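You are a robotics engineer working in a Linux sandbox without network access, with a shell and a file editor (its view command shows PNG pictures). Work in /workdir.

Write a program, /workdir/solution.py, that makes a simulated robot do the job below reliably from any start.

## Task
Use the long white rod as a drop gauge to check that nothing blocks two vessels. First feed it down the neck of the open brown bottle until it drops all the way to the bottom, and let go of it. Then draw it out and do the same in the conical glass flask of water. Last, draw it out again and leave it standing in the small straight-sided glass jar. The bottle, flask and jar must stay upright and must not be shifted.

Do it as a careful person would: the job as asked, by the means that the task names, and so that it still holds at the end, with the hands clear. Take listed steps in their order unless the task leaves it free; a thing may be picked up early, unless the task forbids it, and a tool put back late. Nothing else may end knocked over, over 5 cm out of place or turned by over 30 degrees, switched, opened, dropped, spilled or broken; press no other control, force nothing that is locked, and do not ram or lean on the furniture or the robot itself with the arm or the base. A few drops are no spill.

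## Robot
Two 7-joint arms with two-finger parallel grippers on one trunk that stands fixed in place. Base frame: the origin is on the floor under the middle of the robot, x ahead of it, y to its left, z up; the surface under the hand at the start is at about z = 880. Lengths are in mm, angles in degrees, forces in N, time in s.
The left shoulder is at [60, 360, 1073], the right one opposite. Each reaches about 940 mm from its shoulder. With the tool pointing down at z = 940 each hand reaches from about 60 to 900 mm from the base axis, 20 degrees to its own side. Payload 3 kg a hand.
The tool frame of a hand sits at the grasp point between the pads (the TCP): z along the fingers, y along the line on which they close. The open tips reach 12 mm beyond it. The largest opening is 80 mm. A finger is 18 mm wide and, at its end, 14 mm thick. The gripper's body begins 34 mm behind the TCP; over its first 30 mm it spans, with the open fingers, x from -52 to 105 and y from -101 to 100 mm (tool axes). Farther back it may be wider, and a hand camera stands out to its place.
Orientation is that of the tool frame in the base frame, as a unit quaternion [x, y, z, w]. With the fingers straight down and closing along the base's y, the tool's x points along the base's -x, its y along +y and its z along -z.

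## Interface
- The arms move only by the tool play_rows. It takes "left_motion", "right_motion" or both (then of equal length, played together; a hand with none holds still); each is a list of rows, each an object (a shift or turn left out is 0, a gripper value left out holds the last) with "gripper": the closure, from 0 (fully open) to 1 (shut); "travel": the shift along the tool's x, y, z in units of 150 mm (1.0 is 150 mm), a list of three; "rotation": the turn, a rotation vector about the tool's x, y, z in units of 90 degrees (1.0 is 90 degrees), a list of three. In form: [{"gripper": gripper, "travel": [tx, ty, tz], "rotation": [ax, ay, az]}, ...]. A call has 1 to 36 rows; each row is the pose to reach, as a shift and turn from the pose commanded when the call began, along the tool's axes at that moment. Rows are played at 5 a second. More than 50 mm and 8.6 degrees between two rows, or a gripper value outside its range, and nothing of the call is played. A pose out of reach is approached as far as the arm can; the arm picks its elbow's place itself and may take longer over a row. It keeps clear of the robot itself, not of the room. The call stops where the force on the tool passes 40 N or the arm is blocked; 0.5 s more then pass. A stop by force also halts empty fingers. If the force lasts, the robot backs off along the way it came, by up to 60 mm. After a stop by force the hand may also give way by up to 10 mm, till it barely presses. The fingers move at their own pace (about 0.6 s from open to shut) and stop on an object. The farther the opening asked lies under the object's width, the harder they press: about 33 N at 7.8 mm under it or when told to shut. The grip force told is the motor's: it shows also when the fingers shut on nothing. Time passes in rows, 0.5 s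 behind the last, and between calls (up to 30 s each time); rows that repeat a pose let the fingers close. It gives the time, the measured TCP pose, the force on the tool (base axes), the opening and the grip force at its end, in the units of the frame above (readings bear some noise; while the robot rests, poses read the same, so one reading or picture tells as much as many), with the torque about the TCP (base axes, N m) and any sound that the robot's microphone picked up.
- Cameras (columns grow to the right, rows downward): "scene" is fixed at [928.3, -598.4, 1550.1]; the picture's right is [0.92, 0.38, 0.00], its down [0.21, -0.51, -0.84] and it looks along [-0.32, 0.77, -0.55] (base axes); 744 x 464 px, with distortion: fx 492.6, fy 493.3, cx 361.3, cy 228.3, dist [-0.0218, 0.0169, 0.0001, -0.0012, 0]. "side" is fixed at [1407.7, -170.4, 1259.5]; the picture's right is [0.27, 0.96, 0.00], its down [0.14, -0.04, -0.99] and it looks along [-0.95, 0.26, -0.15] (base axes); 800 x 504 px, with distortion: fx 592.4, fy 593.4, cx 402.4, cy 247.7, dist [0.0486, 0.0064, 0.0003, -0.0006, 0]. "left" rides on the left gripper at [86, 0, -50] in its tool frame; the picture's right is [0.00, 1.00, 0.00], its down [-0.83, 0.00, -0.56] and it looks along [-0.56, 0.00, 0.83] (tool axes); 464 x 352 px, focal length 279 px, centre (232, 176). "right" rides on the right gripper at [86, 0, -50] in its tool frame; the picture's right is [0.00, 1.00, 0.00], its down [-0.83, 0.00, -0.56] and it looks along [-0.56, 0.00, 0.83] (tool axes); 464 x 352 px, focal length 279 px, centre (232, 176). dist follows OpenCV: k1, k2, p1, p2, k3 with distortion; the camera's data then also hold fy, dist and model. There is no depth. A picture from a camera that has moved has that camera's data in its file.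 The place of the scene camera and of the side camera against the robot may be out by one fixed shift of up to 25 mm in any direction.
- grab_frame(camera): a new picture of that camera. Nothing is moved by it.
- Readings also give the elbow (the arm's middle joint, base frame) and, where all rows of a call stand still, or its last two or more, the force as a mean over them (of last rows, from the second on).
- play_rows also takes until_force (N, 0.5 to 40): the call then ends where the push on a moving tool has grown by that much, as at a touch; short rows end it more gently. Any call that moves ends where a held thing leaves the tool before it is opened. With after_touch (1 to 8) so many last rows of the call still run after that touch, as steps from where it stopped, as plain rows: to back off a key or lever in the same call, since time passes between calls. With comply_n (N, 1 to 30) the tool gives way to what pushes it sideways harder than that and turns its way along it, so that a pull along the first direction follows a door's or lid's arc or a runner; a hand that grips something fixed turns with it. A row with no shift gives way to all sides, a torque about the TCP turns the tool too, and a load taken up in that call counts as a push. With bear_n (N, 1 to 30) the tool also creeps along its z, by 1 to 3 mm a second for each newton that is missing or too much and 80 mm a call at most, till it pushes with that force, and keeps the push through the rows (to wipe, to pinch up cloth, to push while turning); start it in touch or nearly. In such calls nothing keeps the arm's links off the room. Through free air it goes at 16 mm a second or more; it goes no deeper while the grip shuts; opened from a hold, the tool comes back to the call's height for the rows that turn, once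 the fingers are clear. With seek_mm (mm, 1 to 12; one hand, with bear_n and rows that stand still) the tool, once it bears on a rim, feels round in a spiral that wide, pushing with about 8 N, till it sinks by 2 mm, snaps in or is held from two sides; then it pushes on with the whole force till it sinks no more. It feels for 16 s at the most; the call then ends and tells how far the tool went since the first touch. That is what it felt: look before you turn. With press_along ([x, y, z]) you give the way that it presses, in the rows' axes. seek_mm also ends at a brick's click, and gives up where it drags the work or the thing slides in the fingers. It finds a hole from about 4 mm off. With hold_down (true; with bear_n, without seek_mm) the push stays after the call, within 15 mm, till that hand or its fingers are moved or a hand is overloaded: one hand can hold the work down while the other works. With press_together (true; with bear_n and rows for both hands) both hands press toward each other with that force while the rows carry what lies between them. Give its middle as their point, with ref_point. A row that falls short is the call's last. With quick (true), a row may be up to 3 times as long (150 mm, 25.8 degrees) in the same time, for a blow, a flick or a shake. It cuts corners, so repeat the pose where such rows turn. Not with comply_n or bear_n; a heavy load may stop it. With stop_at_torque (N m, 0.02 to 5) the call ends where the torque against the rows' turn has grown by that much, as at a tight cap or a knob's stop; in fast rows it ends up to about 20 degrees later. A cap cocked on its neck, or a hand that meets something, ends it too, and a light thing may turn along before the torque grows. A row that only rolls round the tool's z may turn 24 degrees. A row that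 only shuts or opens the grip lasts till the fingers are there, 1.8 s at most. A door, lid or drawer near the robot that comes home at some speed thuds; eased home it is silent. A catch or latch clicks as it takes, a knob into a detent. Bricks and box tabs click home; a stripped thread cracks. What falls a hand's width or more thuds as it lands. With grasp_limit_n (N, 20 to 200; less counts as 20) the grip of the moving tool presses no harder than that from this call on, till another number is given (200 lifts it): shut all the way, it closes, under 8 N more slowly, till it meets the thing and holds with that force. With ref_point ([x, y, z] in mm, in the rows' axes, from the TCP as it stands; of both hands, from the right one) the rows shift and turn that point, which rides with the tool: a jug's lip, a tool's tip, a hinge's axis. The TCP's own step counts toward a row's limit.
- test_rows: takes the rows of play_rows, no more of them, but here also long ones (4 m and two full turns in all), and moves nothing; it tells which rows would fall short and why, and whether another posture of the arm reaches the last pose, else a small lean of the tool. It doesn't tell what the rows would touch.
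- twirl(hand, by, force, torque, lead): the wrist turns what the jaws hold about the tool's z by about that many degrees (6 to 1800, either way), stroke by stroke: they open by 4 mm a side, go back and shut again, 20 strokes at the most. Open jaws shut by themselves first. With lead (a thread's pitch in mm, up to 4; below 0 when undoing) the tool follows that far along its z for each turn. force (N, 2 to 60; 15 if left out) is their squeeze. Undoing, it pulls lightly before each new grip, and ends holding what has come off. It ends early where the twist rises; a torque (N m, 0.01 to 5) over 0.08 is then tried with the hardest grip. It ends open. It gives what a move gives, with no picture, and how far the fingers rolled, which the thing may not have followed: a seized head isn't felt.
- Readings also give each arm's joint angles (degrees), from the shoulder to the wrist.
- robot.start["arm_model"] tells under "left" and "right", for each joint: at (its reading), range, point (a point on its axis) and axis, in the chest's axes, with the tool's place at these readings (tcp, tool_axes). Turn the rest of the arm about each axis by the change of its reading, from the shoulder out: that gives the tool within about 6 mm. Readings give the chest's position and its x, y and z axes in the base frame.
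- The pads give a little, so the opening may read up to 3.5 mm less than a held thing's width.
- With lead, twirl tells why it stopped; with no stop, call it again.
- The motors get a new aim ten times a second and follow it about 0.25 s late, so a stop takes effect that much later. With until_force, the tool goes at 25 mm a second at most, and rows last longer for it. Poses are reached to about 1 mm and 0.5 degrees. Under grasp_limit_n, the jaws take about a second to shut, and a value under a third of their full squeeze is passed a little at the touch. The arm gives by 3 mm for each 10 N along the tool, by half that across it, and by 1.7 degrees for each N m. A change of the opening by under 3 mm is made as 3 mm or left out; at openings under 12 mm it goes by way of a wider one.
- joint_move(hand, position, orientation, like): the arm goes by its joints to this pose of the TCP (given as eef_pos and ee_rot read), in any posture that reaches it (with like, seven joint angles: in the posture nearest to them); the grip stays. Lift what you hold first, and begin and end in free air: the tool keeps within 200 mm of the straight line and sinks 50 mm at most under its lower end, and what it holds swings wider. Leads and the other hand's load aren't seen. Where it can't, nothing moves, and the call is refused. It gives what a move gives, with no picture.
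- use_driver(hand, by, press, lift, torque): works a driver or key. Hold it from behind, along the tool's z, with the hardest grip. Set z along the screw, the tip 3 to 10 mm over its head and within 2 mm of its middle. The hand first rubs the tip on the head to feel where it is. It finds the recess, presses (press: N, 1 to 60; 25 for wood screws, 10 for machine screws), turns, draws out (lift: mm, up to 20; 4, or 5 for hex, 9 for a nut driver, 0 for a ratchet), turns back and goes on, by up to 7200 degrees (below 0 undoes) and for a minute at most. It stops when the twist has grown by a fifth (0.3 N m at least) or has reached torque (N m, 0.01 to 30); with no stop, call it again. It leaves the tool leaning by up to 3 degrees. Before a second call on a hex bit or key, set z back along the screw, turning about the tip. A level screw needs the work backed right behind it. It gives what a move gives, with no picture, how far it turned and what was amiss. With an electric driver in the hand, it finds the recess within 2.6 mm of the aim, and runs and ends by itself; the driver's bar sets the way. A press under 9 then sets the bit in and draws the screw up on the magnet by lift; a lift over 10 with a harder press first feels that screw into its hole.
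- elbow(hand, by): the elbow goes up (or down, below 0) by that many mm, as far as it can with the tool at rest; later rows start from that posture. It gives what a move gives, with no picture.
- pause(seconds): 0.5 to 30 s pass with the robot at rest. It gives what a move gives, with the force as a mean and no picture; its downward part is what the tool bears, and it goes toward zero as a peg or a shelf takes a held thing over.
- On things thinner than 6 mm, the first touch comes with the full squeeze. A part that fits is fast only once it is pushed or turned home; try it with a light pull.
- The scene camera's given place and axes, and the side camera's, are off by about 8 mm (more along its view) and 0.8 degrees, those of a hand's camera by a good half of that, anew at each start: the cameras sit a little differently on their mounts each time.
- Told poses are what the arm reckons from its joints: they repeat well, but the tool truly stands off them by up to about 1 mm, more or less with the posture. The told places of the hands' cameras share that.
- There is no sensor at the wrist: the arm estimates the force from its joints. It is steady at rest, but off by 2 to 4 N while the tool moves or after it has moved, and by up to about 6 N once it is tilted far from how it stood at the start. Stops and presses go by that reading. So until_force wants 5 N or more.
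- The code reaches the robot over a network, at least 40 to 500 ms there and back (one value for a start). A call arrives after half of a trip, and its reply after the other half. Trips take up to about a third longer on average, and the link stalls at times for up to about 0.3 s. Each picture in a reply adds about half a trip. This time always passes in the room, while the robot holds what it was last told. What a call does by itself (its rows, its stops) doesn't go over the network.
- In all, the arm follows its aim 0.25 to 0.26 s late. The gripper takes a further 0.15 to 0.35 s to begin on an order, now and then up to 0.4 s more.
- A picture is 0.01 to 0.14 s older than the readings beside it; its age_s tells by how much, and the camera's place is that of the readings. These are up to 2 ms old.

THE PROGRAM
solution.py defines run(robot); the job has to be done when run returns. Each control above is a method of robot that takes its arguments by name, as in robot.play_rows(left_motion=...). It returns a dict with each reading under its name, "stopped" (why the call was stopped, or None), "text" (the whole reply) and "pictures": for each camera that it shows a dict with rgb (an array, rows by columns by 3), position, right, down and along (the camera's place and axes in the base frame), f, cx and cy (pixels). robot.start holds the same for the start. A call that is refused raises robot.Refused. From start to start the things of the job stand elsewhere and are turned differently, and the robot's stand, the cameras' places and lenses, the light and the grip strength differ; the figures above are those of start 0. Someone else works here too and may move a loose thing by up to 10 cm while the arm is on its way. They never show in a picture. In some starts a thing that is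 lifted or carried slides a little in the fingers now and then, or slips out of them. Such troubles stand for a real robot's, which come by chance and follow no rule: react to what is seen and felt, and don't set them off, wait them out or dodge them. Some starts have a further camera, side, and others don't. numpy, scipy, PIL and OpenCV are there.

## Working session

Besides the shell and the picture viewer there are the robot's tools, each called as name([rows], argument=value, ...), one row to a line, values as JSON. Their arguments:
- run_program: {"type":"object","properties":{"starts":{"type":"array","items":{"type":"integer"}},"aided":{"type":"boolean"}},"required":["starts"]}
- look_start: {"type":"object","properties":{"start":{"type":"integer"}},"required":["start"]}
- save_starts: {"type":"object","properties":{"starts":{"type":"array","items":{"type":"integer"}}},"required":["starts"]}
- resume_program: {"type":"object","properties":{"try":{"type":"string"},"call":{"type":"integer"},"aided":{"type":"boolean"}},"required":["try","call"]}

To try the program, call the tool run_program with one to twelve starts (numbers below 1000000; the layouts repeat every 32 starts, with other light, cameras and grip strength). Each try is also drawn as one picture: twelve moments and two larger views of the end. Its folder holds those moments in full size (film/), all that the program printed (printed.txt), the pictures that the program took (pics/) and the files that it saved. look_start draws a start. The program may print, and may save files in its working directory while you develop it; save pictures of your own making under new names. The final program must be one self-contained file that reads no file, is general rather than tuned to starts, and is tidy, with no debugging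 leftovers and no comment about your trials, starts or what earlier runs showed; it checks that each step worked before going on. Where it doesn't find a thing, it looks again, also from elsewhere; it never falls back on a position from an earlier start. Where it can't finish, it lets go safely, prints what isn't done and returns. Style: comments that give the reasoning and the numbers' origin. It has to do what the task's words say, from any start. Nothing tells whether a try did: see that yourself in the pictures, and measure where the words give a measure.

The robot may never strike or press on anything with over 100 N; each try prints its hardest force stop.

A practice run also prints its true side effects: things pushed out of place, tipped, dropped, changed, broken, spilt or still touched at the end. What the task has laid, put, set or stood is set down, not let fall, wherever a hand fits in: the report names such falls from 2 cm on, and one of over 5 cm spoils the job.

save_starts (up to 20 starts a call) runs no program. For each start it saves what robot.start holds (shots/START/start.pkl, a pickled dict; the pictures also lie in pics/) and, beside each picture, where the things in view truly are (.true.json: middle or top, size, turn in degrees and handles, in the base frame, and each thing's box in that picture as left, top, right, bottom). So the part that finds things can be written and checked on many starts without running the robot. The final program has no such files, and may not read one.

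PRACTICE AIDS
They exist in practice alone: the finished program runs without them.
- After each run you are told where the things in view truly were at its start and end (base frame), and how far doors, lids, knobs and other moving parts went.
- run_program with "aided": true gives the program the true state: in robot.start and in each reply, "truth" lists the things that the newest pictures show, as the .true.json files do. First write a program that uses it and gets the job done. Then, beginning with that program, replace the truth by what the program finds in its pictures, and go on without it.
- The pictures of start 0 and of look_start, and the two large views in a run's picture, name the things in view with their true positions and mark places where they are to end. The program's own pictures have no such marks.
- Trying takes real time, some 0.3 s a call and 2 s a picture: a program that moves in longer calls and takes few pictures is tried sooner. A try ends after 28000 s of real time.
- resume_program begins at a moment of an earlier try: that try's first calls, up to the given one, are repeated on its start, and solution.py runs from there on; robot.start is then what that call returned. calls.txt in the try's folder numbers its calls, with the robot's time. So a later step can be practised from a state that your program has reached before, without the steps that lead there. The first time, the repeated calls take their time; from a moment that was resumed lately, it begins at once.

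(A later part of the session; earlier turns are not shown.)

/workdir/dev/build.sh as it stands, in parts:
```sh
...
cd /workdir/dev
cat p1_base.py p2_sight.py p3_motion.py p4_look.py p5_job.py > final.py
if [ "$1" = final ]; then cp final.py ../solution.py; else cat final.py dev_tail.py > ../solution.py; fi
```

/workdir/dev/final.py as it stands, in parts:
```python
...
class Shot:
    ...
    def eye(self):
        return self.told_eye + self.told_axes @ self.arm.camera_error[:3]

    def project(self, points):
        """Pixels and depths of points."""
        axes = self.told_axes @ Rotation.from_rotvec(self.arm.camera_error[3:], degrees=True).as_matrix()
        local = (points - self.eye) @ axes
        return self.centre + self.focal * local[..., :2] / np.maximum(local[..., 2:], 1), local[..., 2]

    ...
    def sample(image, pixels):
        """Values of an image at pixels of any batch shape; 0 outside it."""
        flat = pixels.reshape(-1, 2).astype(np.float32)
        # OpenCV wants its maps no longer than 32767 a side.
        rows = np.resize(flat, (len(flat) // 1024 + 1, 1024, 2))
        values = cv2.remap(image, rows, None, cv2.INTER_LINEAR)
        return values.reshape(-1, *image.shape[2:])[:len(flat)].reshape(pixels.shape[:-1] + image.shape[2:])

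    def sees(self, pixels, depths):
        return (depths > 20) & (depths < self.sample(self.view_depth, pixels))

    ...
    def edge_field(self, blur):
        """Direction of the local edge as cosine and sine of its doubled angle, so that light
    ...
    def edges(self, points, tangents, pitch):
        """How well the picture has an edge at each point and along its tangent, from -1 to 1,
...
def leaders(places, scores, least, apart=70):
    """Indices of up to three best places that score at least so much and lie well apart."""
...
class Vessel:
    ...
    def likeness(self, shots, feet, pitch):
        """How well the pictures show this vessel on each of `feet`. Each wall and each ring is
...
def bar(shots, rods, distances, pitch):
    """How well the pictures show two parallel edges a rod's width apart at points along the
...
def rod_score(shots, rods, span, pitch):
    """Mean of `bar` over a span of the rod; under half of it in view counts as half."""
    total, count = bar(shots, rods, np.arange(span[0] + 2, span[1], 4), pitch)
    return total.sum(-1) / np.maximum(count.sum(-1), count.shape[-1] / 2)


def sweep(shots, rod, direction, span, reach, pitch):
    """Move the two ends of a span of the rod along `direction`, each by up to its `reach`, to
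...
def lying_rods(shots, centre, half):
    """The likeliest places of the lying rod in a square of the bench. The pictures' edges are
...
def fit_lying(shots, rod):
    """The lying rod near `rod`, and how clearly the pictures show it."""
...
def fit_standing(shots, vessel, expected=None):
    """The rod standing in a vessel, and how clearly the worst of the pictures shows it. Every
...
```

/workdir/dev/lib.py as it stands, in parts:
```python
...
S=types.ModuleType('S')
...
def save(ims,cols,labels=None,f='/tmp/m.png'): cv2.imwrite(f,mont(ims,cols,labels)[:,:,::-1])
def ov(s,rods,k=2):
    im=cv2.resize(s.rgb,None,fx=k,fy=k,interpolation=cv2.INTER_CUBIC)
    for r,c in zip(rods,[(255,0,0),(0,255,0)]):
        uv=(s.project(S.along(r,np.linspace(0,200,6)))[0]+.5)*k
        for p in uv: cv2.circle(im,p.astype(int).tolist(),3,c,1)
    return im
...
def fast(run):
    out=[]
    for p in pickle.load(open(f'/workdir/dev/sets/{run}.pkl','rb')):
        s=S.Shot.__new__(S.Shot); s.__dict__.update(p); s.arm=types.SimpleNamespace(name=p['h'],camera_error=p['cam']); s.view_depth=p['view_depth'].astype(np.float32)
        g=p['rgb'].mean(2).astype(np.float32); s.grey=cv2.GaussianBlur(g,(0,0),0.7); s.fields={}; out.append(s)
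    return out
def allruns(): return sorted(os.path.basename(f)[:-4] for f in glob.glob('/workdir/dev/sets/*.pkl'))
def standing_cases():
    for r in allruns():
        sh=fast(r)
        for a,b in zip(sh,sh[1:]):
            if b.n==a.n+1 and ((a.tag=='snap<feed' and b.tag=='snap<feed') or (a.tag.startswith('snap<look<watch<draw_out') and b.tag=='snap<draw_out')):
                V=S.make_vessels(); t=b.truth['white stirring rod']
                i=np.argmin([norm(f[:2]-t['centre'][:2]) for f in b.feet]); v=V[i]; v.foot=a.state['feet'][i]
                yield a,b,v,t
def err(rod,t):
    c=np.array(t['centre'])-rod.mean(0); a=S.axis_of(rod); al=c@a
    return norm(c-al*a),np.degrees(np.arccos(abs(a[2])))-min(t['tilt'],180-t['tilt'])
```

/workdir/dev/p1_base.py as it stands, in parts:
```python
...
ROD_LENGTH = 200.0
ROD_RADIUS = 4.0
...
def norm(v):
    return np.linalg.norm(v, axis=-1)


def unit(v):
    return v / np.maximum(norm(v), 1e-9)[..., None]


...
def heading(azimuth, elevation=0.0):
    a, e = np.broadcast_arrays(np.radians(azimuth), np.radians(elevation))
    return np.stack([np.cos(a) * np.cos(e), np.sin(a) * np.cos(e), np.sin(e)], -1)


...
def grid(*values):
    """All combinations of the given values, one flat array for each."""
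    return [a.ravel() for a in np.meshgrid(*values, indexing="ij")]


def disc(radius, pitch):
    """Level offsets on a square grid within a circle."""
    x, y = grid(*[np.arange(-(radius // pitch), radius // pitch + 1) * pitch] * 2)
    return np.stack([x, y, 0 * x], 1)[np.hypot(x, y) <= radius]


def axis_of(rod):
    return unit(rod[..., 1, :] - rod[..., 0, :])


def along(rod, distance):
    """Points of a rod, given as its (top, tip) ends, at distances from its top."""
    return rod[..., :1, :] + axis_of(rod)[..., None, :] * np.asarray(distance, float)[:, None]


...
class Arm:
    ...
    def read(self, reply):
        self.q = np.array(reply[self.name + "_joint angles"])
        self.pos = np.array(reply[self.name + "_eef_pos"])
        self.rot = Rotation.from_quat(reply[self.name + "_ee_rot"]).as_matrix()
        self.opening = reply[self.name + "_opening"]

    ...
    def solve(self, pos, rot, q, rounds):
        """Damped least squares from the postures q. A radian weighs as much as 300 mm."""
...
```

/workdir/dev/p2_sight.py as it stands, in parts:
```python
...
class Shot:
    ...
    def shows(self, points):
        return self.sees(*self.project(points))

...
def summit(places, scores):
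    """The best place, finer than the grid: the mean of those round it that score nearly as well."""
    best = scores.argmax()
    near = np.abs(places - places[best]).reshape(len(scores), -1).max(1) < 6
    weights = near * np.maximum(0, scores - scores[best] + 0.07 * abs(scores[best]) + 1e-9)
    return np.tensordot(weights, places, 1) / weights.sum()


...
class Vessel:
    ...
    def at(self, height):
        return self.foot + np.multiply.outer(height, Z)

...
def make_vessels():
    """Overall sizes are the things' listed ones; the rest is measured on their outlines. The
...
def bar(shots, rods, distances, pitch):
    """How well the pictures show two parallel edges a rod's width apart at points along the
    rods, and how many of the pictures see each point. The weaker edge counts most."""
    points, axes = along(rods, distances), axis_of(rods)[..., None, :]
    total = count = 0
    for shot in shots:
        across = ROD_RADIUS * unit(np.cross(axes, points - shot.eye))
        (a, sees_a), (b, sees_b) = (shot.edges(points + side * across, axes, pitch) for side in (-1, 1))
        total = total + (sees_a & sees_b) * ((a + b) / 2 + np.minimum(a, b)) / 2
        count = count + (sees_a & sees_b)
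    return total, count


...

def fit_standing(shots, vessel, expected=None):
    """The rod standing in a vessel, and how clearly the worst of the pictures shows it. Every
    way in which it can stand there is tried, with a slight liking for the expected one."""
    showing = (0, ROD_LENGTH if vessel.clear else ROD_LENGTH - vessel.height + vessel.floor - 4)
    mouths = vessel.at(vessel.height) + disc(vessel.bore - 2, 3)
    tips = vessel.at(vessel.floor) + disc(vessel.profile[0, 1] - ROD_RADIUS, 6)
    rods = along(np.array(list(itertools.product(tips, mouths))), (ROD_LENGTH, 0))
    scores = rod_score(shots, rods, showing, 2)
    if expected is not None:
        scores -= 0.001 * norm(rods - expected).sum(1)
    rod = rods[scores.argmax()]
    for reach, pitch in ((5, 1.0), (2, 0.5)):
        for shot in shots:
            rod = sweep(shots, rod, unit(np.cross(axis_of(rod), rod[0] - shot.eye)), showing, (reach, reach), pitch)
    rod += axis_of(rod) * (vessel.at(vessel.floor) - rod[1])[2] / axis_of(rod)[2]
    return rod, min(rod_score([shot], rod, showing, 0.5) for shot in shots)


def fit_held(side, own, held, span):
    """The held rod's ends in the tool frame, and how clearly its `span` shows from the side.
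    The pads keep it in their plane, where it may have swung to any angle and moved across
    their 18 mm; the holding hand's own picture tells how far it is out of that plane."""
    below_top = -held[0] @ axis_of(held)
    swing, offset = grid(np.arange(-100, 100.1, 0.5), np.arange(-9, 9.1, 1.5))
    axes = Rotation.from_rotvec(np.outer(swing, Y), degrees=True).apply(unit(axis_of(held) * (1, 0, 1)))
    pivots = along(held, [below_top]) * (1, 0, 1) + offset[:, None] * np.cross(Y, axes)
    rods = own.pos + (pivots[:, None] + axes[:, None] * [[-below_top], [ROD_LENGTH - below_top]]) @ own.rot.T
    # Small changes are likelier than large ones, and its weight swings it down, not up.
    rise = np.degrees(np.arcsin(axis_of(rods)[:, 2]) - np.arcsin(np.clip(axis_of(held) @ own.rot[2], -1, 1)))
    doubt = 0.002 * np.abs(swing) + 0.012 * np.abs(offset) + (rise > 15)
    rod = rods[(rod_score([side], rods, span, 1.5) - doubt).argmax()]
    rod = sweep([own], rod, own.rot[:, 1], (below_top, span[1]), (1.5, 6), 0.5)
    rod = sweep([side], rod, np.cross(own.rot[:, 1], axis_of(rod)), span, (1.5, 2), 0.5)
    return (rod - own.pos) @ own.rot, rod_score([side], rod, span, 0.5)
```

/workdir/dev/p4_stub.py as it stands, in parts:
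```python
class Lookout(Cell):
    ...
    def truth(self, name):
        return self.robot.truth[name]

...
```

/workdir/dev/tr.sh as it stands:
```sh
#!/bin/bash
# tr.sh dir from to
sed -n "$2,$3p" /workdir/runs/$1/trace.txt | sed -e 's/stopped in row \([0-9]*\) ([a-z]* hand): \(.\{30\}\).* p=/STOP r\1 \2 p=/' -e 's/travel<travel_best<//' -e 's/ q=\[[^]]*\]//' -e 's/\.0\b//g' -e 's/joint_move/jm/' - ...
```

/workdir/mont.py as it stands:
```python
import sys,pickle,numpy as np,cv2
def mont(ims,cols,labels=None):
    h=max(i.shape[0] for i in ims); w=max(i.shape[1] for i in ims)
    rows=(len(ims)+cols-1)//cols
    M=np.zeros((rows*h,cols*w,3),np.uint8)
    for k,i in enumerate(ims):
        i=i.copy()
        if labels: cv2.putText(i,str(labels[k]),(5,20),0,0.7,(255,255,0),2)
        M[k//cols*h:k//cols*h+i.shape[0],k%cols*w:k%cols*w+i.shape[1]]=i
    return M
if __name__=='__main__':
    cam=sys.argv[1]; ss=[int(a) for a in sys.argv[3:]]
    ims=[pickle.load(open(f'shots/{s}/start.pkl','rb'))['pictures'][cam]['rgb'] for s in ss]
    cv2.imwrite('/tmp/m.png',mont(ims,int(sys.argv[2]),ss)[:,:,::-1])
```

View /tmp/m.png

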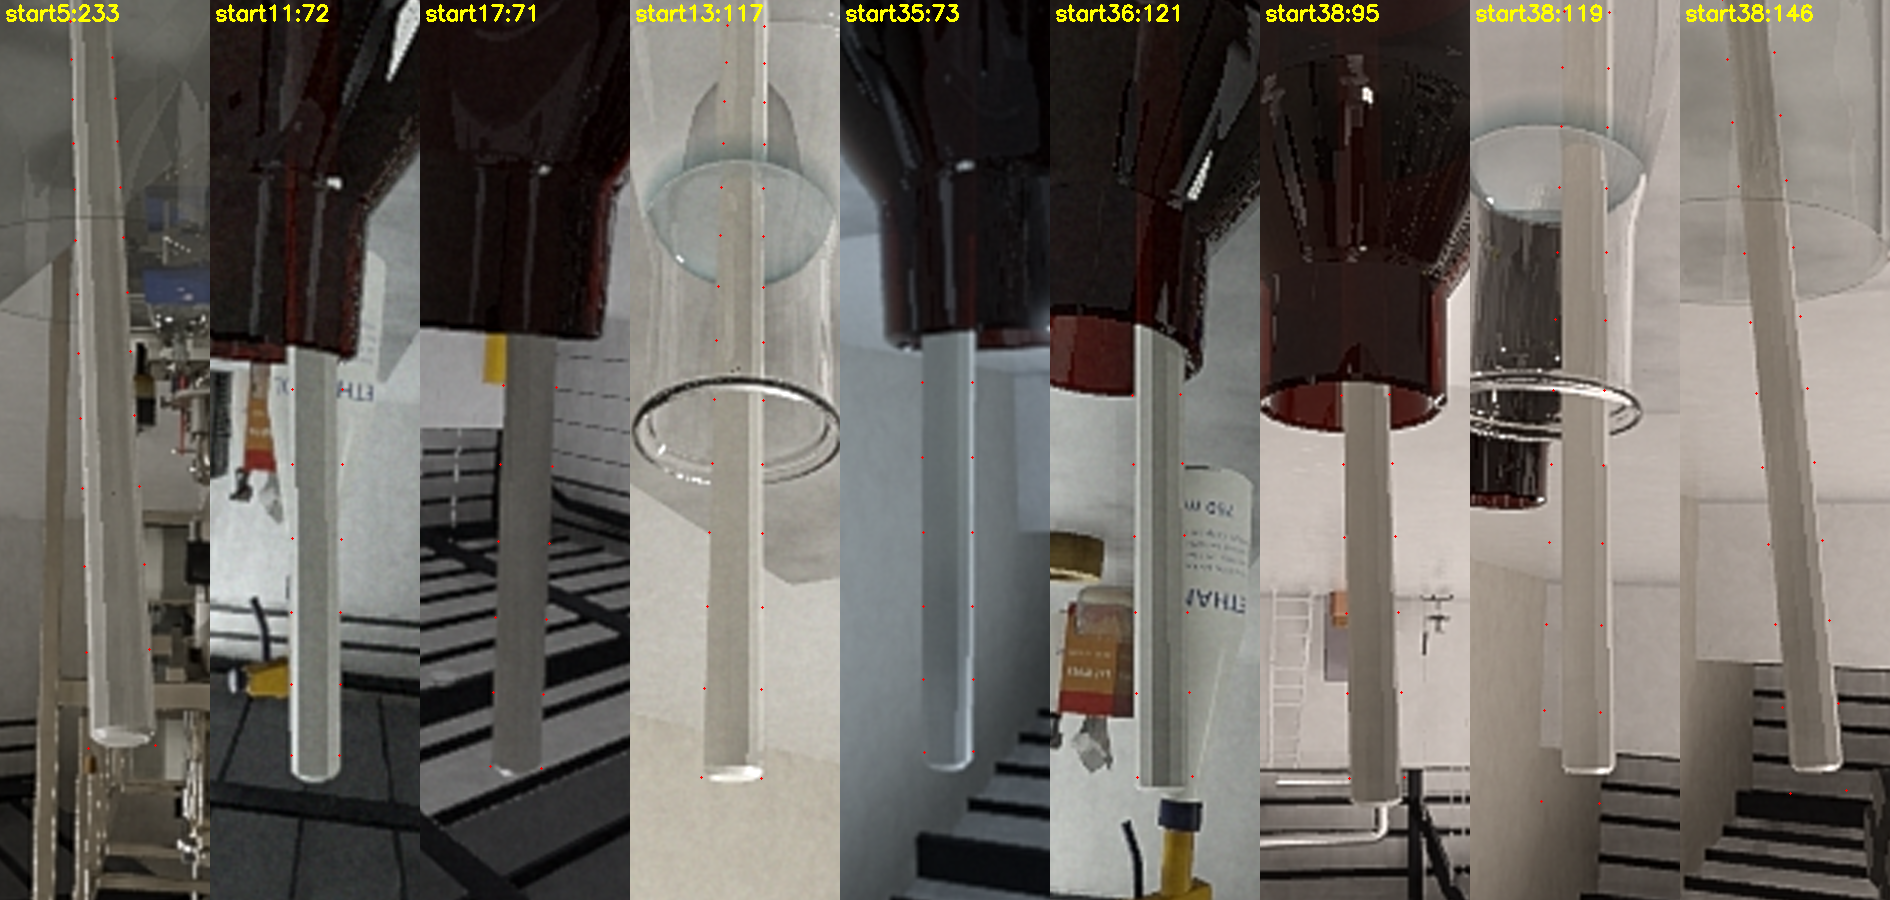

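```bash
cd /workdir/dev && export OMP_NUM_THREADS=1 OPENBLAS_NUM_THREADS=1; cat > a.py <<'E'
from lib import *
rs=np.arange(3.2,4.5,.1); A=[[],[]]
for a,b,v,t in standing_cases():
    S.ROD_RADIUS=4.
    rod,q=S.fit_standing([a,b],v,a.state['resting'])
    L=200 if v.clear else 200-v.height+v.floor-4
    for k,s in enumerate((a,b)):
        d=unit(np.cross(S.axis_of(rod),rod[0]-s.eye))
        f,l=S.grid(np.arange(-1.5,1.6,.25),np.arange(-3,3.1,.5)*L/200)
        rods=S.along(S.along(rod,(0,L))+np.stack([f,l],1)[...,None]*d,(0,200))
        row=[]
        for r in rs:
            S.ROD_RADIUS=r; row.append(S.rod_score([s],rods,(0,L),.5).max())
        A[k].append(row)
print(rs)
for a in A:
    a=np.array(a); print(np.median(a,0)); print(a.min(0)); print(np.bincount(a.argmax(1),minlength=len(rs)))
E
time python a.py
```

```text
[3.2 3.3 3.4 3.5 3.6 3.7 3.8 3.9 4.  4.1 4.2 4.3 4.4]
[0.72 0.72 0.71 0.71 0.71 0.7  0.7  0.7  0.69 0.68 0.67 0.65 0.64]
[0.46 0.46 0.47 0.48 0.48 0.47 0.46 0.46 0.45 0.45 0.43 0.41 0.39]
[45  4  5  6  3  2  2  5  4  2  2  1  2]
[0.62 0.64 0.65 0.66 0.67 0.65 0.63 0.62 0.6  0.57 0.52 0.48 0.44]
[0.34 0.34 0.34 0.34 0.35 0.34 0.33 0.31 0.3  0.28 0.22 0.16 0.1 ]
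[11  6  8 19 12  9 12  4  1  0  0  0  1]
real	0m23.080s
user	0m22.346s
sys	0m1.290s
```

```bash
cd /workdir/dev && export OMP_NUM_THREADS=1 OPENBLAS_NUM_THREADS=1; cat > a.py <<'E'
from lib import *
def parts(s,rods,L,r=3.6):
    ds=np.arange(2,L,4); P,ax=S.along(rods,ds),S.axis_of(rods)[...,None,:]
    ac=r*unit(np.cross(ax,P-s.eye))
    (a,sa),(b,sb)=(s.edges(P+sd*ac,ax,.5) for sd in(-1,1)); seen=sa&sb
    F=s.edge_field(.5); mag=np.ascontiguousarray(np.hypot(F[...,0],F[...,1]))
    m0=s.sample(mag,s.project(P)[0]); m1=(s.sample(mag,s.project(P+.4*ac)[0])+s.sample(mag,s.project(P-.4*ac)[0])+m0)/3
    c=s.edges(P,ax,.5)[0]
    return ds,seen,a,b,m0,m1,c
def mean(x,seen): return (x*seen).sum(-1)/np.maximum(seen.sum(-1),seen.shape[-1]/2)
R={}
for a,b,v,t in standing_cases():
    S.ROD_RADIUS=3.6
    rod,q=S.fit_standing([a,b],v,a.state['resting'])
    L=200 if v.clear else 200-v.height+v.floor-4
    if b.run=='013_start38' and v.name=='flask':
        rod=np.array([[777.,177,1083],[779,162,884]])
        for s in(b,a,b): rod=S.sweep([s],rod,unit(np.cross(S.axis_of(rod),rod[0]-s.eye)),(0,L),(4,6),.5)
        print(rod)
    for s in(a,b): 
        rod=S.sweep([s],rod,unit(np.cross(S.axis_of(rod),rod[0]-s.eye)),(0,L),(2,2),.25)
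    for k,s in enumerate((a,b)):
        d=unit(np.cross(S.axis_of(rod),rod[0]-s.eye))
        f,l=S.grid(np.arange(-15,15.1,.75),np.arange(-30,30.1,1.5)*L/200)
        lines=S.along(rod,(0,L))+np.stack([f,l],1)[...,None]*d; rods=S.along(lines,(0,200))
        near=(abs(f)<2.5)&(abs(l)<6*L/200+1.5)
        far=(abs(f)>3)|(abs(l)>10*L/200+2.5)
        ds,seen,ea,eb,m0,m1,c=parts(s,rods,L)
        e=((ea+eb)/2+np.minimum(ea,eb))/2
        top=ds<200-v.height+v.floor-4
        var=dict(base=mean(e,seen),m0=mean(e-.4*m0,seen),m1=mean(e-.4*m1,seen),c=mean(e-.4*c,seen),mul=mean(e*(1-m0),seen),mul1=mean(e*(1-m1),seen),
          minside=np.minimum(mean(ea,seen),mean(eb,seen)))
        for n,x in list(dict(base=e,m0=e-.4*m0,mul=e*(1-m0)).items()): var[n+'+top']=(mean(x,seen)+mean(x[:,top],seen[:,top]))/2
        for m,sc in var.items(): R.setdefault((k,m),[]).append((sc[near].max(),sc[far].max(),f'{s.run}:{s.n}'))
for k,L in sorted(R.items()):
    A=np.array([x[:2] for x in L]); r=A[:,1]/A[:,0]
    print(k,len(L),'true med %.2f min %.2f  ratio med %.2f p90 %.2f'%(np.median(A[:,0]),A[:,0].min(),np.median(r),np.percentile(r,90)),np.sort(r)[-4:],L[r.argmax()][2],L[A[:,0].argmin()][2])
E
time python a.py
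```

```text
[[ 778.57  175.29 1083.14]
 [ 781.2   165.3   883.41]]
[[ 778.34  175.55 1083.12]
 [ 781.13  165.34  883.4 ]]
(0, 'base') 83 true med 0.72 min 0.48  ratio med 0.76 p90 0.86 [0.92 0.93 0.98 1.05] 013_start38:88 009_start14:66
(0, 'base+top') 83 true med 0.72 min 0.45  ratio med 0.73 p90 0.83 [0.87 0.92 0.92 1.05] 013_start38:88 009_start17:117
(0, 'c') 83 true med 0.49 min 0.20  ratio med 0.62 p90 0.92 [1.19 1.2  1.26 1.51] 009_start17:62 009_start17:62
(0, 'm0') 83 true med 0.43 min 0.15  ratio med 0.56 p90 0.83 [0.91 1.14 1.18 1.2 ] 009_start14:66 009_start14:66
(0, 'm0+top') 83 true med 0.44 min 0.15  ratio med 0.52 p90 0.80 [0.88 0.9  1.18 1.2 ] 009_start14:66 009_start14:66
(0, 'm1') 83 true med 0.40 min 0.17  ratio med 0.56 p90 0.77 [0.9  1.01 1.05 1.08] 013_start34:123 009_start14:66
(0, 'minside') 83 true med 0.73 min 0.44  ratio med 0.82 p90 0.95 [1.02 1.07 1.08 1.1 ] 013_start38:88 013_start36:148
(0, 'mul') 83 true med 0.25 min 0.06  ratio med 0.73 p90 1.15 [1.67 1.7  2.06 3.92] 013_start38:94 013_start38:94
(0, 'mul+top') 83 true med 0.25 min 0.06  ratio med 0.63 p90 1.23 [1.67 1.7  3.47 3.92] 013_start38:94 013_start38:94
(0, 'mul1') 83 true med 0.18 min 0.05  ratio med 0.82 p90 1.40 [1.85 2.03 2.25 3.65] 013_start38:94 013_start38:94
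(1, 'base') 83 true med 0.66 min 0.34  ratio med 0.40 p90 0.56 [0.7  0.7  0.71 0.84] 013_start38:119 013_start13:117
(1, 'base+top') 83 true med 0.68 min 0.42  ratio med 0.40 p90 0.56 [0.65 0.7  0.72 0.84] 013_start38:119 009_start17:92
(1, 'c') 83 true med 0.60 min 0.30  ratio med 0.37 p90 0.55 [0.63 0.72 0.74 0.77] 013_start38:119 013_start13:117
(1, 'm0') 83 true med 0.55 min 0.21  ratio med 0.22 p90 0.40 [0.46 0.47 0.54 0.74] 013_start38:119 013_start13:117
(1, 'm0+top') 83 true med 0.57 min 0.31  ratio med 0.24 p90 0.41 [0.46 0.48 0.54 0.79] 013_start38:119 013_start34:118
(1, 'm1') 83 true med 0.53 min 0.19  ratio med 0.20 p90 0.40 [0.5  0.52 0.58 0.7 ] 013_start38:119 013_start13:117
(1, 'minside') 83 true med 0.66 min 0.30  ratio med 0.45 p90 0.64 [0.77 0.81 0.82 0.88] 009_start10:101 013_start13:117
(1, 'mul') 83 true med 0.50 min 0.26  ratio med 0.41 p90 0.53 [0.55 0.55 0.56 0.84] 013_start38:119 013_start34:118
(1, 'mul+top') 83 true med 0.51 min 0.31  ratio med 0.42 p90 0.54 [0.55 0.63 0.67 0.84] 013_start38:119 013_start40:103
(1, 'mul1') 83 true med 0.46 min 0.24  ratio med 0.41 p90 0.60 [0.66 0.69 0.79 0.81] 013_start38:119 008_start18:180
real	0m27.287s
user	0m25.623s
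sys	0m1.837s
```

```bash
cd /workdir/dev && export OMP_NUM_THREADS=1 OPENBLAS_NUM_THREADS=1; python - <<'E'
def sub(f,a,b):
    s=open(f).read(); assert s.count(a)==1,(f,a,s.count(a)); open(f,'w').write(s.replace(a,b))
s=open('p2_sight.py').read()
i=s.index('def fit_standing'); j=s.index('def fit_held')
s=s[:i]+'''def fit_standing(shots, vessel, expected=None):
    """The rod standing in a vessel, and how clearly the worst of the pictures shows it. In each
    picture in turn, every way in which it can stand there is tried. The glass has edges like
    its own, so the part over the rim counts double, and a move of 10 mm has to gain 0.03."""
    clear_of_rim = ROD_LENGTH - vessel.height + vessel.floor - 4
    spans = (0, clear_of_rim), (0, ROD_LENGTH if vessel.clear else clear_of_rim)
    middles = vessel.at(np.array([vessel.floor, vessel.height]))
    start = middles if expected is None else along(expected, (ROD_LENGTH, clear_of_rim + 4))
    ends, scores = middles + (start - middles) * (1, 1, 0), {}
    steps = np.stack(grid(np.arange(-1, 1.01, 0.04) * vessel.profile[0, 1], np.arange(-vessel.bore, vessel.bore, 0.6)), 1)
    for shot in 2 * shots:
        across = unit(np.cross(Z, vessel.foot - shot.eye))
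        lines = ends + (steps - (ends - middles) @ across)[..., None] * across
        score = np.mean([rod_score([shot], along(lines, (ROD_LENGTH, 0)), span, 0.5) for span in spans], 0)
        ends = summit(lines, score - (expected is not None) * 0.003 * norm(lines - start).sum(1))
        scores[shot] = score[norm(lines - ends).sum(1) < 3].max()
    return along(ends, (ROD_LENGTH, 0)), min(scores.values())


'''+s[j:]
open('p2_sight.py','w').write(s)
sub('p2_sight.py','''        across = ROD_RADIUS * unit(np.cross(axes, points - shot.eye))
''','''        # Its edges show a little inside its outline, and blur pushes them 0.4 pixels apart again.
        radius = ROD_RADIUS - 0.5 + 0.4 * norm(points - shot.eye) / shot.focal
        across = radius[..., None] * unit(np.cross(axes, points - shot.eye))
''')
E
cat > a.py <<'E'
from lib import *
R={}
t0=time.time();n=0
for a,b,v,t in standing_cases():
    r1,q=S.fit_standing([a,b],v,a.state['resting'] if '38' not in a.run else None); r2,q2=S.fit_standing([a,b],v,None); n+=2
    R.setdefault(v.name,[]).append((q,*err(r1,t),q2,*err(r2,t),norm(r1-r2).max(),f'{a.run}:{a.n}'))
print((time.time()-t0)/n)
for k,L in R.items():
    A=np.abs([x[:-1] for x in L]); print(k,len(L),'med',np.median(A,0),'\n   min',A.min(0),'max',A.max(0),[L[i][-1] for i in A.argmax(0)[[1,2,4,5,6]]],L[A[:,0].argmin()][-1])
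N={}
for r in allruns():
    sh=fast(r)
    for a,b in zip(sh,sh[1:]):
        if 'look_twice<locate' in a.tag and 'look_twice<locate' in b.tag and a.n<30:
            for i,v in enumerate(S.make_vessels()):
                v.foot=a.feet[i]
                if all(s.shows(v.at(np.array([20.,180]))).all() and norm(s.eye-v.foot)<520 for s in(a,b)): N.setdefault(v.name,[]).append(S.fit_standing([a,b],v)[1])
for k,L in N.items(): print('neg',k,len(L),np.sort(L)[-5:])
E
time python a.py
```

```text
0.2124408469142684
bottle 34 med [0.63 1.68 0.61 0.63 1.71 0.67 0.62] 
   min [0.44 0.12 0.05 0.44 0.63 0.03 0.  ] max [0.79 5.21 2.87 0.79 5.21 3.26 2.35] ['013_start38:94', '008_start12:73', '013_start38:94', '008_start12:73', '008_start12:65'] 009_start17:70
flask 33 med [0.54 1.4  0.56 0.54 1.39 0.6  0.15] 
   min [0.37 0.33 0.03 0.37 0.32 0.03 0.  ] max [0.79 2.98 1.38 0.79 3.41 1.39 1.5 ] ['008_start12:97', '013_start38:118', '009_start11:98', '013_start36:140', '009_start11:98'] 008_start0:113
jar 16 med [0.61 1.   0.28 0.61 1.08 0.32 0.09] 
   min [0.49 0.32 0.02 0.49 0.3  0.04 0.  ] max [0.86 2.96 0.74 0.86 2.93 1.22 1.61] ['009_start11:118', '008_start5:232', '009_start11:118', '008_start5:232', '008_start5:232'] 009_start17:117
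neg bottle 21 [0.07 0.08 0.1  0.1  0.15]
neg flask 24 [0.09 0.09 0.12 0.12 0.19]
neg jar 22 [0.13 0.21 0.21 0.23 0.25]
real	0m52.307s
user	0m52.502s
sys	0m1.367s
```

```bash
cd /workdir/dev && export OMP_NUM_THREADS=1 OPENBLAS_NUM_THREADS=1; cat > a.py <<'E'
from lib import *
def measure(v,shots,guess,excl):
    feet=guess+S.disc(130,2); feet=feet[np.all([norm(feet-e)>60 for e in excl],0)] if excl else feet
    co=v.likeness(shots,feet,2)
    c=[feet[i] for i in S.leaders(feet,co,-1,12)]
    f2=np.vstack([x+S.disc(5,.5) for x in c]); sc=v.likeness(shots,f2,.5); foot=f2[sc.argmax()]
    ring=foot+np.concatenate([r*S.heading(np.arange(0,360,10.)) for r in (14,20,26,34,45)])
    around=v.likeness(shots,ring,.5)
    # bench plainness round the foot
    g=foot+np.concatenate([r*S.heading(np.arange(0,360,4.)) for r in np.arange(55,130,8)])
    b=[]
    for s in shots:
        F=s.edge_field(2.0); px,d=s.project(g); m=norm(s.sample(F,px)); seen=s.sees(px,d); b.append((m*seen).sum()/max(seen.sum(),1))
    each=[v.likeness([s],foot[None],.5)[0] for s in shots]
    return foot,[sc.max(),around.max(),around.std(),np.mean(b),min(each)]
P={};N={}
for r in allruns():
    sh=fast(r); used=-1
    for a,b in zip(sh,sh[1:]):
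        if a.n<=used: continue
        if 'look_twice' in a.tag and 'look_twice' in b.tag and b.n-a.n<5:
            used=b.n
            def tgt(a,b):
                A=np.zeros((3,3));y=np.zeros(3)
                for s in(a,b): d=s.told_axes[:,2]; M=np.eye(3)-np.outer(d,d); A+=M; y+=M@s.told_eye
                return np.linalg.solve(A,y)*(1,1,0)+880*Z
            g=tgt(a,b)
            if a.feet is None: continue
            for i,v in enumerate(S.make_vessels()):
                d=norm(a.feet[i]-g)
                if d<30 and 'locate' in a.tag: P.setdefault(v.name,[]).append((measure(v,[a,b],g,[])[1],f'{r}:{a.n}'))
                elif d>170 and (r in('013_start36','013_start13') or a.n<22): N.setdefault(v.name,[]).append((measure(v,[a,b],g,[])[1],f'{r}:{a.n}'))
pickle.dump((P,N),open('/tmp/pn.pkl','wb'))
for k in P:
    A=np.array([x for x,_ in P[k]]); print(k,len(A),'pos min',A.min(0),'med',np.median(A,0),'max',A.max(0))
    for x,n in sorted(N[k],key=lambda x:-x[0][0])[:10]: print('   neg',np.array(x),n)
E
time python a.py
```

```text
bottle 18 pos min [0.41 0.09 0.04 0.14 0.25] med [0.68 0.12 0.05 0.18 0.65] max [0.72 0.17 0.06 0.25 0.7 ]
   neg [0.22 0.08 0.05 0.23 0.07] 013_start13:226
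   neg [0.2  0.15 0.07 0.22 0.03] 013_start13:202
   neg [0.19 0.16 0.06 0.27 0.03] 013_start36:40
   neg [0.18 0.14 0.05 0.29 0.14] 013_start13:211
   neg [0.17 0.07 0.03 0.18 0.05] 013_start13:230
   neg [0.17 0.15 0.05 0.25 0.02] 008_start5:18
   neg [0.17 0.14 0.06 0.33 0.09] 013_start36:74
   neg [0.17 0.07 0.04 0.24 0.07] 013_start36:62
   neg [0.17 0.14 0.04 0.15 0.12] 009_start13:18
   neg [0.16 0.12 0.06 0.3  0.1 ] 013_start36:36
flask 18 pos min [0.29 0.03 0.03 0.12 0.14] med [0.42 0.06 0.04 0.19 0.35] max [0.52 0.09 0.04 0.24 0.47]
   neg [0.19 0.11 0.05 0.17 0.03] 008_start5:14
   neg [0.18 0.13 0.05 0.22 0.05] 009_start11:14
   neg [0.18 0.12 0.05 0.19 0.06] 013_start39:14
   neg [0.17 0.12 0.05 0.2  0.06] 013_start36:14
   neg [0.16 0.1  0.04 0.15 0.  ] 013_start13:14
   neg [0.16 0.12 0.04 0.17 0.02] 013_start33:14
   neg [0.16 0.09 0.04 0.15 0.04] 009_start13:14
   neg [0.16 0.09 0.05 0.21 0.03] 013_start40:14
   neg [0.15 0.11 0.05 0.26 0.08] 013_start35:14
   neg [0.15 0.12 0.04 0.17 0.05] 013_start34:14
jar 18 pos min [0.34 0.08 0.03 0.14 0.22] med [0.44 0.12 0.05 0.18 0.38] max [0.51 0.17 0.07 0.25 0.5 ]
   neg [0.25 0.23 0.07 0.24 0.2 ] 013_start13:202
   neg [ 0.23  0.1   0.06  0.25 -0.06] 013_start13:215
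   neg [0.23 0.17 0.06 0.23 0.07] 013_start13:226
   neg [0.23 0.07 0.05 0.24 0.06] 013_start36:27
   neg [0.23 0.09 0.05 0.24 0.08] 013_start36:62
   neg [0.22 0.11 0.07 0.24 0.02] 013_start36:40
   neg [0.21 0.18 0.06 0.25 0.12] 013_start36:74
   neg [0.21 0.13 0.07 0.28 0.11] 013_start36:36
   neg [0.2  0.13 0.06 0.23 0.06] 013_start13:181
   neg [ 0.2   0.11  0.05  0.22 -0.02] 013_start36:23
real	1m44.473s
user	1m40.072s
sys	0m6.712s
```

```bash
cd /workdir/dev && export OMP_NUM_THREADS=1 OPENBLAS_NUM_THREADS=1; cat > a.py <<'E'
from lib import *
def tgt(a,b):
    A=np.zeros((3,3));y=np.zeros(3)
    for s in(a,b): d=s.told_axes[:,2]; M=np.eye(3)-np.outer(d,d); A+=M; y+=M@s.told_eye
    return np.linalg.solve(A,y)*(1,1,0)+880*Z
P=[];N=[];P1=[];N1=[]
def feats(shots,rod):
    each=[S.rod_score([s],rod,(0,200),.5) for s in shots]
    be=[]
    for sp in((-50,-10),(210,250)):
        t,c=S.bar(shots,rod,np.arange(*sp,4),.5); be.append(t.sum()/max(c.sum(),3))
    return [S.rod_score(shots,rod,(0,200),.5),min(each),max(be),np.mean(be)]
for r in allruns():
    sh=fast(r); used=-1
    for a,b in zip(sh,sh[1:]):
        if b.tag=='snap<pick_up':
            rod,q=S.fit_lying([b],b.state['resting']); t=b.truth['white stirring rod']; ok=norm(rod.mean(0)-t['centre'])<15
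            (P1 if ok else N1).append((feats([b],rod)+[norm(rod.mean(0)-t['centre'])],f'{r}:{b.n}'))
        if a.n<=used: continue
        if 'look_twice' in a.tag and 'look_twice' in b.tag and b.n-a.n<5:
            used=b.n; g=tgt(a,b); t=b.truth.get('white stirring rod')
            if 'find_rod' not in a.tag and r not in('013_start36','013_start13','009_start10'): continue
            for rod in S.lying_rods([a,b],g,240):
                rod,q=S.fit_lying([a,b],rod); ok=norm(rod.mean(0)-t['centre'])<60 and t['centre'][2]<890
                if ok and 'find_rod' not in a.tag: continue
                (P if ok else N).append((feats([a,b],rod)+[norm(rod.mean(0)-t['centre'])],f'{r}:{a.n}'))
for p,n in((P,N),(P1,N1)):
    A=np.array([x for x,_ in p]); print(len(A),'pos min',A.min(0),'med',np.median(A,0),'max',A.max(0),p[A[:,-1].argmax()][1],'diff',(A[:,1]-A[:,2].clip(0)).min())
    for x,m in sorted(n,key=lambda x:-x[0][0])[:12]: print('   neg',np.array(x),m)
E
time python a.py; n=$(grep -n 'q=0.35 err=\[-169' ../runs/013_start36/trace.txt | cut -d: -f1); ./tr.sh 013_start36 $((n-8)) $((n+2)) | cut -c1-150
```

```text
26 pos min [ 0.66  0.64 -0.09 -0.11  0.15] med [ 0.85  0.78 -0.03 -0.05  2.28] max [ 0.95  0.94  0.37  0.16 37.8 ] 008_start5:105 diff 0.2874529120893804
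   neg [   0.84    0.      0.73    0.38 1004.58] 013_start36:74
   neg [  0.84   0.8    0.89   0.83 458.73] 013_start36:70
   neg [   0.79    0.      0.86    0.51 1336.87] 013_start13:215
   neg [  0.79  -0.     0.21   0.11 490.57] 013_start36:70
   neg [  0.76   0.04   0.82   0.39 332.91] 013_start38:49
   neg [  0.7    0.69   0.68   0.6  798.1 ] 013_start13:148
   neg [  0.69   0.68   0.86   0.77 779.88] 013_start13:148
   neg [  0.69   0.57   0.77   0.66 543.97] 013_start13:177
   neg [  0.69   0.     0.    -0.1  625.27] 013_start36:36
   neg [  0.69   0.67   0.73   0.71 684.05] 013_start13:177
   neg [   0.67   -0.05    0.67    0.38 1352.84] 013_start13:181
   neg [  0.67   0.03   0.    -0.08 305.87] 008_start5:125
24 pos min [ 0.74  0.74 -0.05 -0.06  0.35] med [ 0.9   0.9   0.01 -0.01  3.29] max [0.98 0.98 0.27 0.13 8.32] 013_start38:33 diff 0.5541517310145905
   neg [  0.68   0.68   0.68   0.48 403.58] 013_start13:135
   neg [ 0.58  0.58  0.06  0.03 18.03] 013_start38:56
   neg [  0.34   0.34   0.1    0.05 735.18] 013_start13:173
   neg [  0.34   0.34   0.01   0.01 788.66] 013_start13:155
   neg [   0.25    0.25    0.23    0.11 1367.94] 013_start13:187
   neg [   0.23    0.23    0.22    0.09 1291.19] 013_start13:221
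   neg [  0.04   0.04   0.    -0.   787.74] 013_start13:258
165 342.7 jm right park<back_off  p=[492.3, -161.3, 1395.2] F=[-0.3, -1, -1.5] o=79.7 g=0 ROD [157, 698, 1173] 99 1 inhand_err=[ 0.9 -0.2 -1.4]
166 345.4 jm right park<back_off  p=[391.7, -479.6, 1338.9] F=[-0.3, -0.6, -1.7] o=79.7 g=0.1 ROD [157, 698, 1173] 99 1 inhand_err=[ 0.8 -0.3 -1.3]
167 348.5 jm right look<look_twice<locate<find_missing  p=[553.3, -147.6, 1343.1] F=[-0.6, 0.6, -1.6] o=79.7 g=0.1 ROD [157, 698, 1173] 99 1 inhand_er
168 351.4 jm right look<look_twice<locate<find_missing  p=[374, 278.2, 1282.5] F=[0.6, 0.6, -0.2] o=79.7 g=0.1 ROD [157, 698, 1173] 99 1 inhand_err=[ 
169 351.4 gf right snap<look<look_twice<locate<find_missing  ROD [157, 698, 1173] 99 1
170 353.3 jm right look<look_twice<locate<find_missing  p=[374, 278.2, 1282.7] F=[0.6, 0.8, -0.1] o=79.7 g=0 ROD [157, 698, 1173] 99 1 inhand_err=[ 0.
171 353.3 gf right snap<look<look_twice<locate<find_missing  ROD [157, 698, 1173] 99 1
   LIKE jar locate p=2 q=0.30 err=[-169.65  914.99]
   LIKE jar locate p=0.5 q=0.35 err=[-169.65  915.99]
172 357.6 jm right look<look_twice<locate<find_missing  p=[347.1, 253.2, 1294.5] F=[1.3, 0.1, -0.6] o=79.7 g=0.1 ROD [157, 698, 1173] 99 2 inhand_err=
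173 357.6 gf right snap<look<look_twice<locate<find_missing  ROD [157, 698, 1173] 99 2
real	0m14.821s
user	0m14.269s
sys	0m0.504s
```

```bash
cd /workdir/dev && export OMP_NUM_THREADS=1 OPENBLAS_NUM_THREADS=1; grep 'FIT lying' ../runs/013_start38/trace.txt ../runs/008_start5/trace.txt | cut -c9-; cat > a.py <<'E'
from lib import *
def tgt(a,b):
    A=np.zeros((3,3));y=np.zeros(3)
    for s in(a,b): d=s.told_axes[:,2]; M=np.eye(3)-np.outer(d,d); A+=M; y+=M@s.told_eye
    return np.linalg.solve(A,y)*(1,1,0)+880*Z
ims=[]
sh=fast('008_start5'); i=[s.n for s in sh].index(105); a,b=sh[i],sh[i+1]; t=b.truth['white stirring rod']; T=np.array(t['centre'])+np.outer((100,-100),S.heading(t['yaw']-90))
for rod in S.lying_rods([a,b],tgt(a,b),240):
    r,q=S.fit_lying([a,b],rod); print(rod.mean(0),r.mean(0),q,t['centre'])
    if norm(r.mean(0)-t['centre'])<60: ims+=[ov(a,[r,T]),ov(b,[r,T])]
sh=fast('013_start38'); b=[s for s in sh if s.n==56][0]; r,q=S.fit_lying([b],b.state['resting']); t=b.truth['white stirring rod']; T=np.array(t['centre'])+np.outer((100,-100),S.heading(t['yaw']-90)); ims.append(ov(b,[r,T])); print(b.state['resting'],r,T)
save(ims[:4],2)
E
python a.py
```

```text
013_start38/trace.txt:   FIT lying q=0.79 lat=4.4 along=-1.9 dtilt=-0.0
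013_start38/trace.txt:   FIT lying q=0.76 lat=1.3 along=11.2 dtilt=-0.0
013_start38/trace.txt:   FIT lying q=0.67 lat=6.1 along=3.0 dtilt=0.0
013_start38/trace.txt:   FIT lying q=0.91 lat=1.6 along=-0.0 dtilt=-0.0
008_start5/trace.txt:   FIT lying q=0.84 lat=4.6 along=-0.9 dtilt=-0.0
008_start5/trace.txt:   FIT lying q=0.83 lat=1.6 along=7.1 dtilt=-0.0
008_start5/trace.txt:   FIT lying q=0.89 lat=0.8 along=0.3 dtilt=-0.0
008_start5/trace.txt:   FIT lying q=0.92 lat=1.3 along=2.3 dtilt=0.0
008_start5/trace.txt:   FIT lying q=0.93 lat=1.9 along=-1.2 dtilt=-0.0
008_start5/trace.txt:   FIT lying q=0.88 lat=1.4 along=-0.2 dtilt=0.0
008_start5/trace.txt:   FIT lying q=0.90 lat=1.2 along=-1.7 dtilt=-0.0
008_start5/trace.txt:   FIT lying q=0.98 lat=0.9 along=-3.6 dtilt=-0.0
008_start5/trace.txt:   FIT lying q=0.90 lat=1.6 along=-4.1 dtilt=-0.0
008_start5/trace.txt:   FIT lying q=0.98 lat=1.2 along=-4.1 dtilt=-0.0
[633.44   4.16 884.  ] [636.36   1.82 884.  ] 0.8998514854855867 [638.0, 0.0, 884.0]
[654.44 -64.84 884.  ] [644.53 -37.24 884.  ] 0.6641081142573558 [638.0, 0.0, 884.0]
[507.44 157.16 884.  ] [509.22 160.71 884.  ] 0.22149257679081416 [638.0, 0.0, 884.0]
[[573.44 -11.27 884.  ]
 [672.93 162.22 884.  ]] [[570.27 -26.75 884.  ]
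 [669.65 146.81 884.  ]] [[580.  -11.6 884. ]
 [680.  161.6 884. ]]
```

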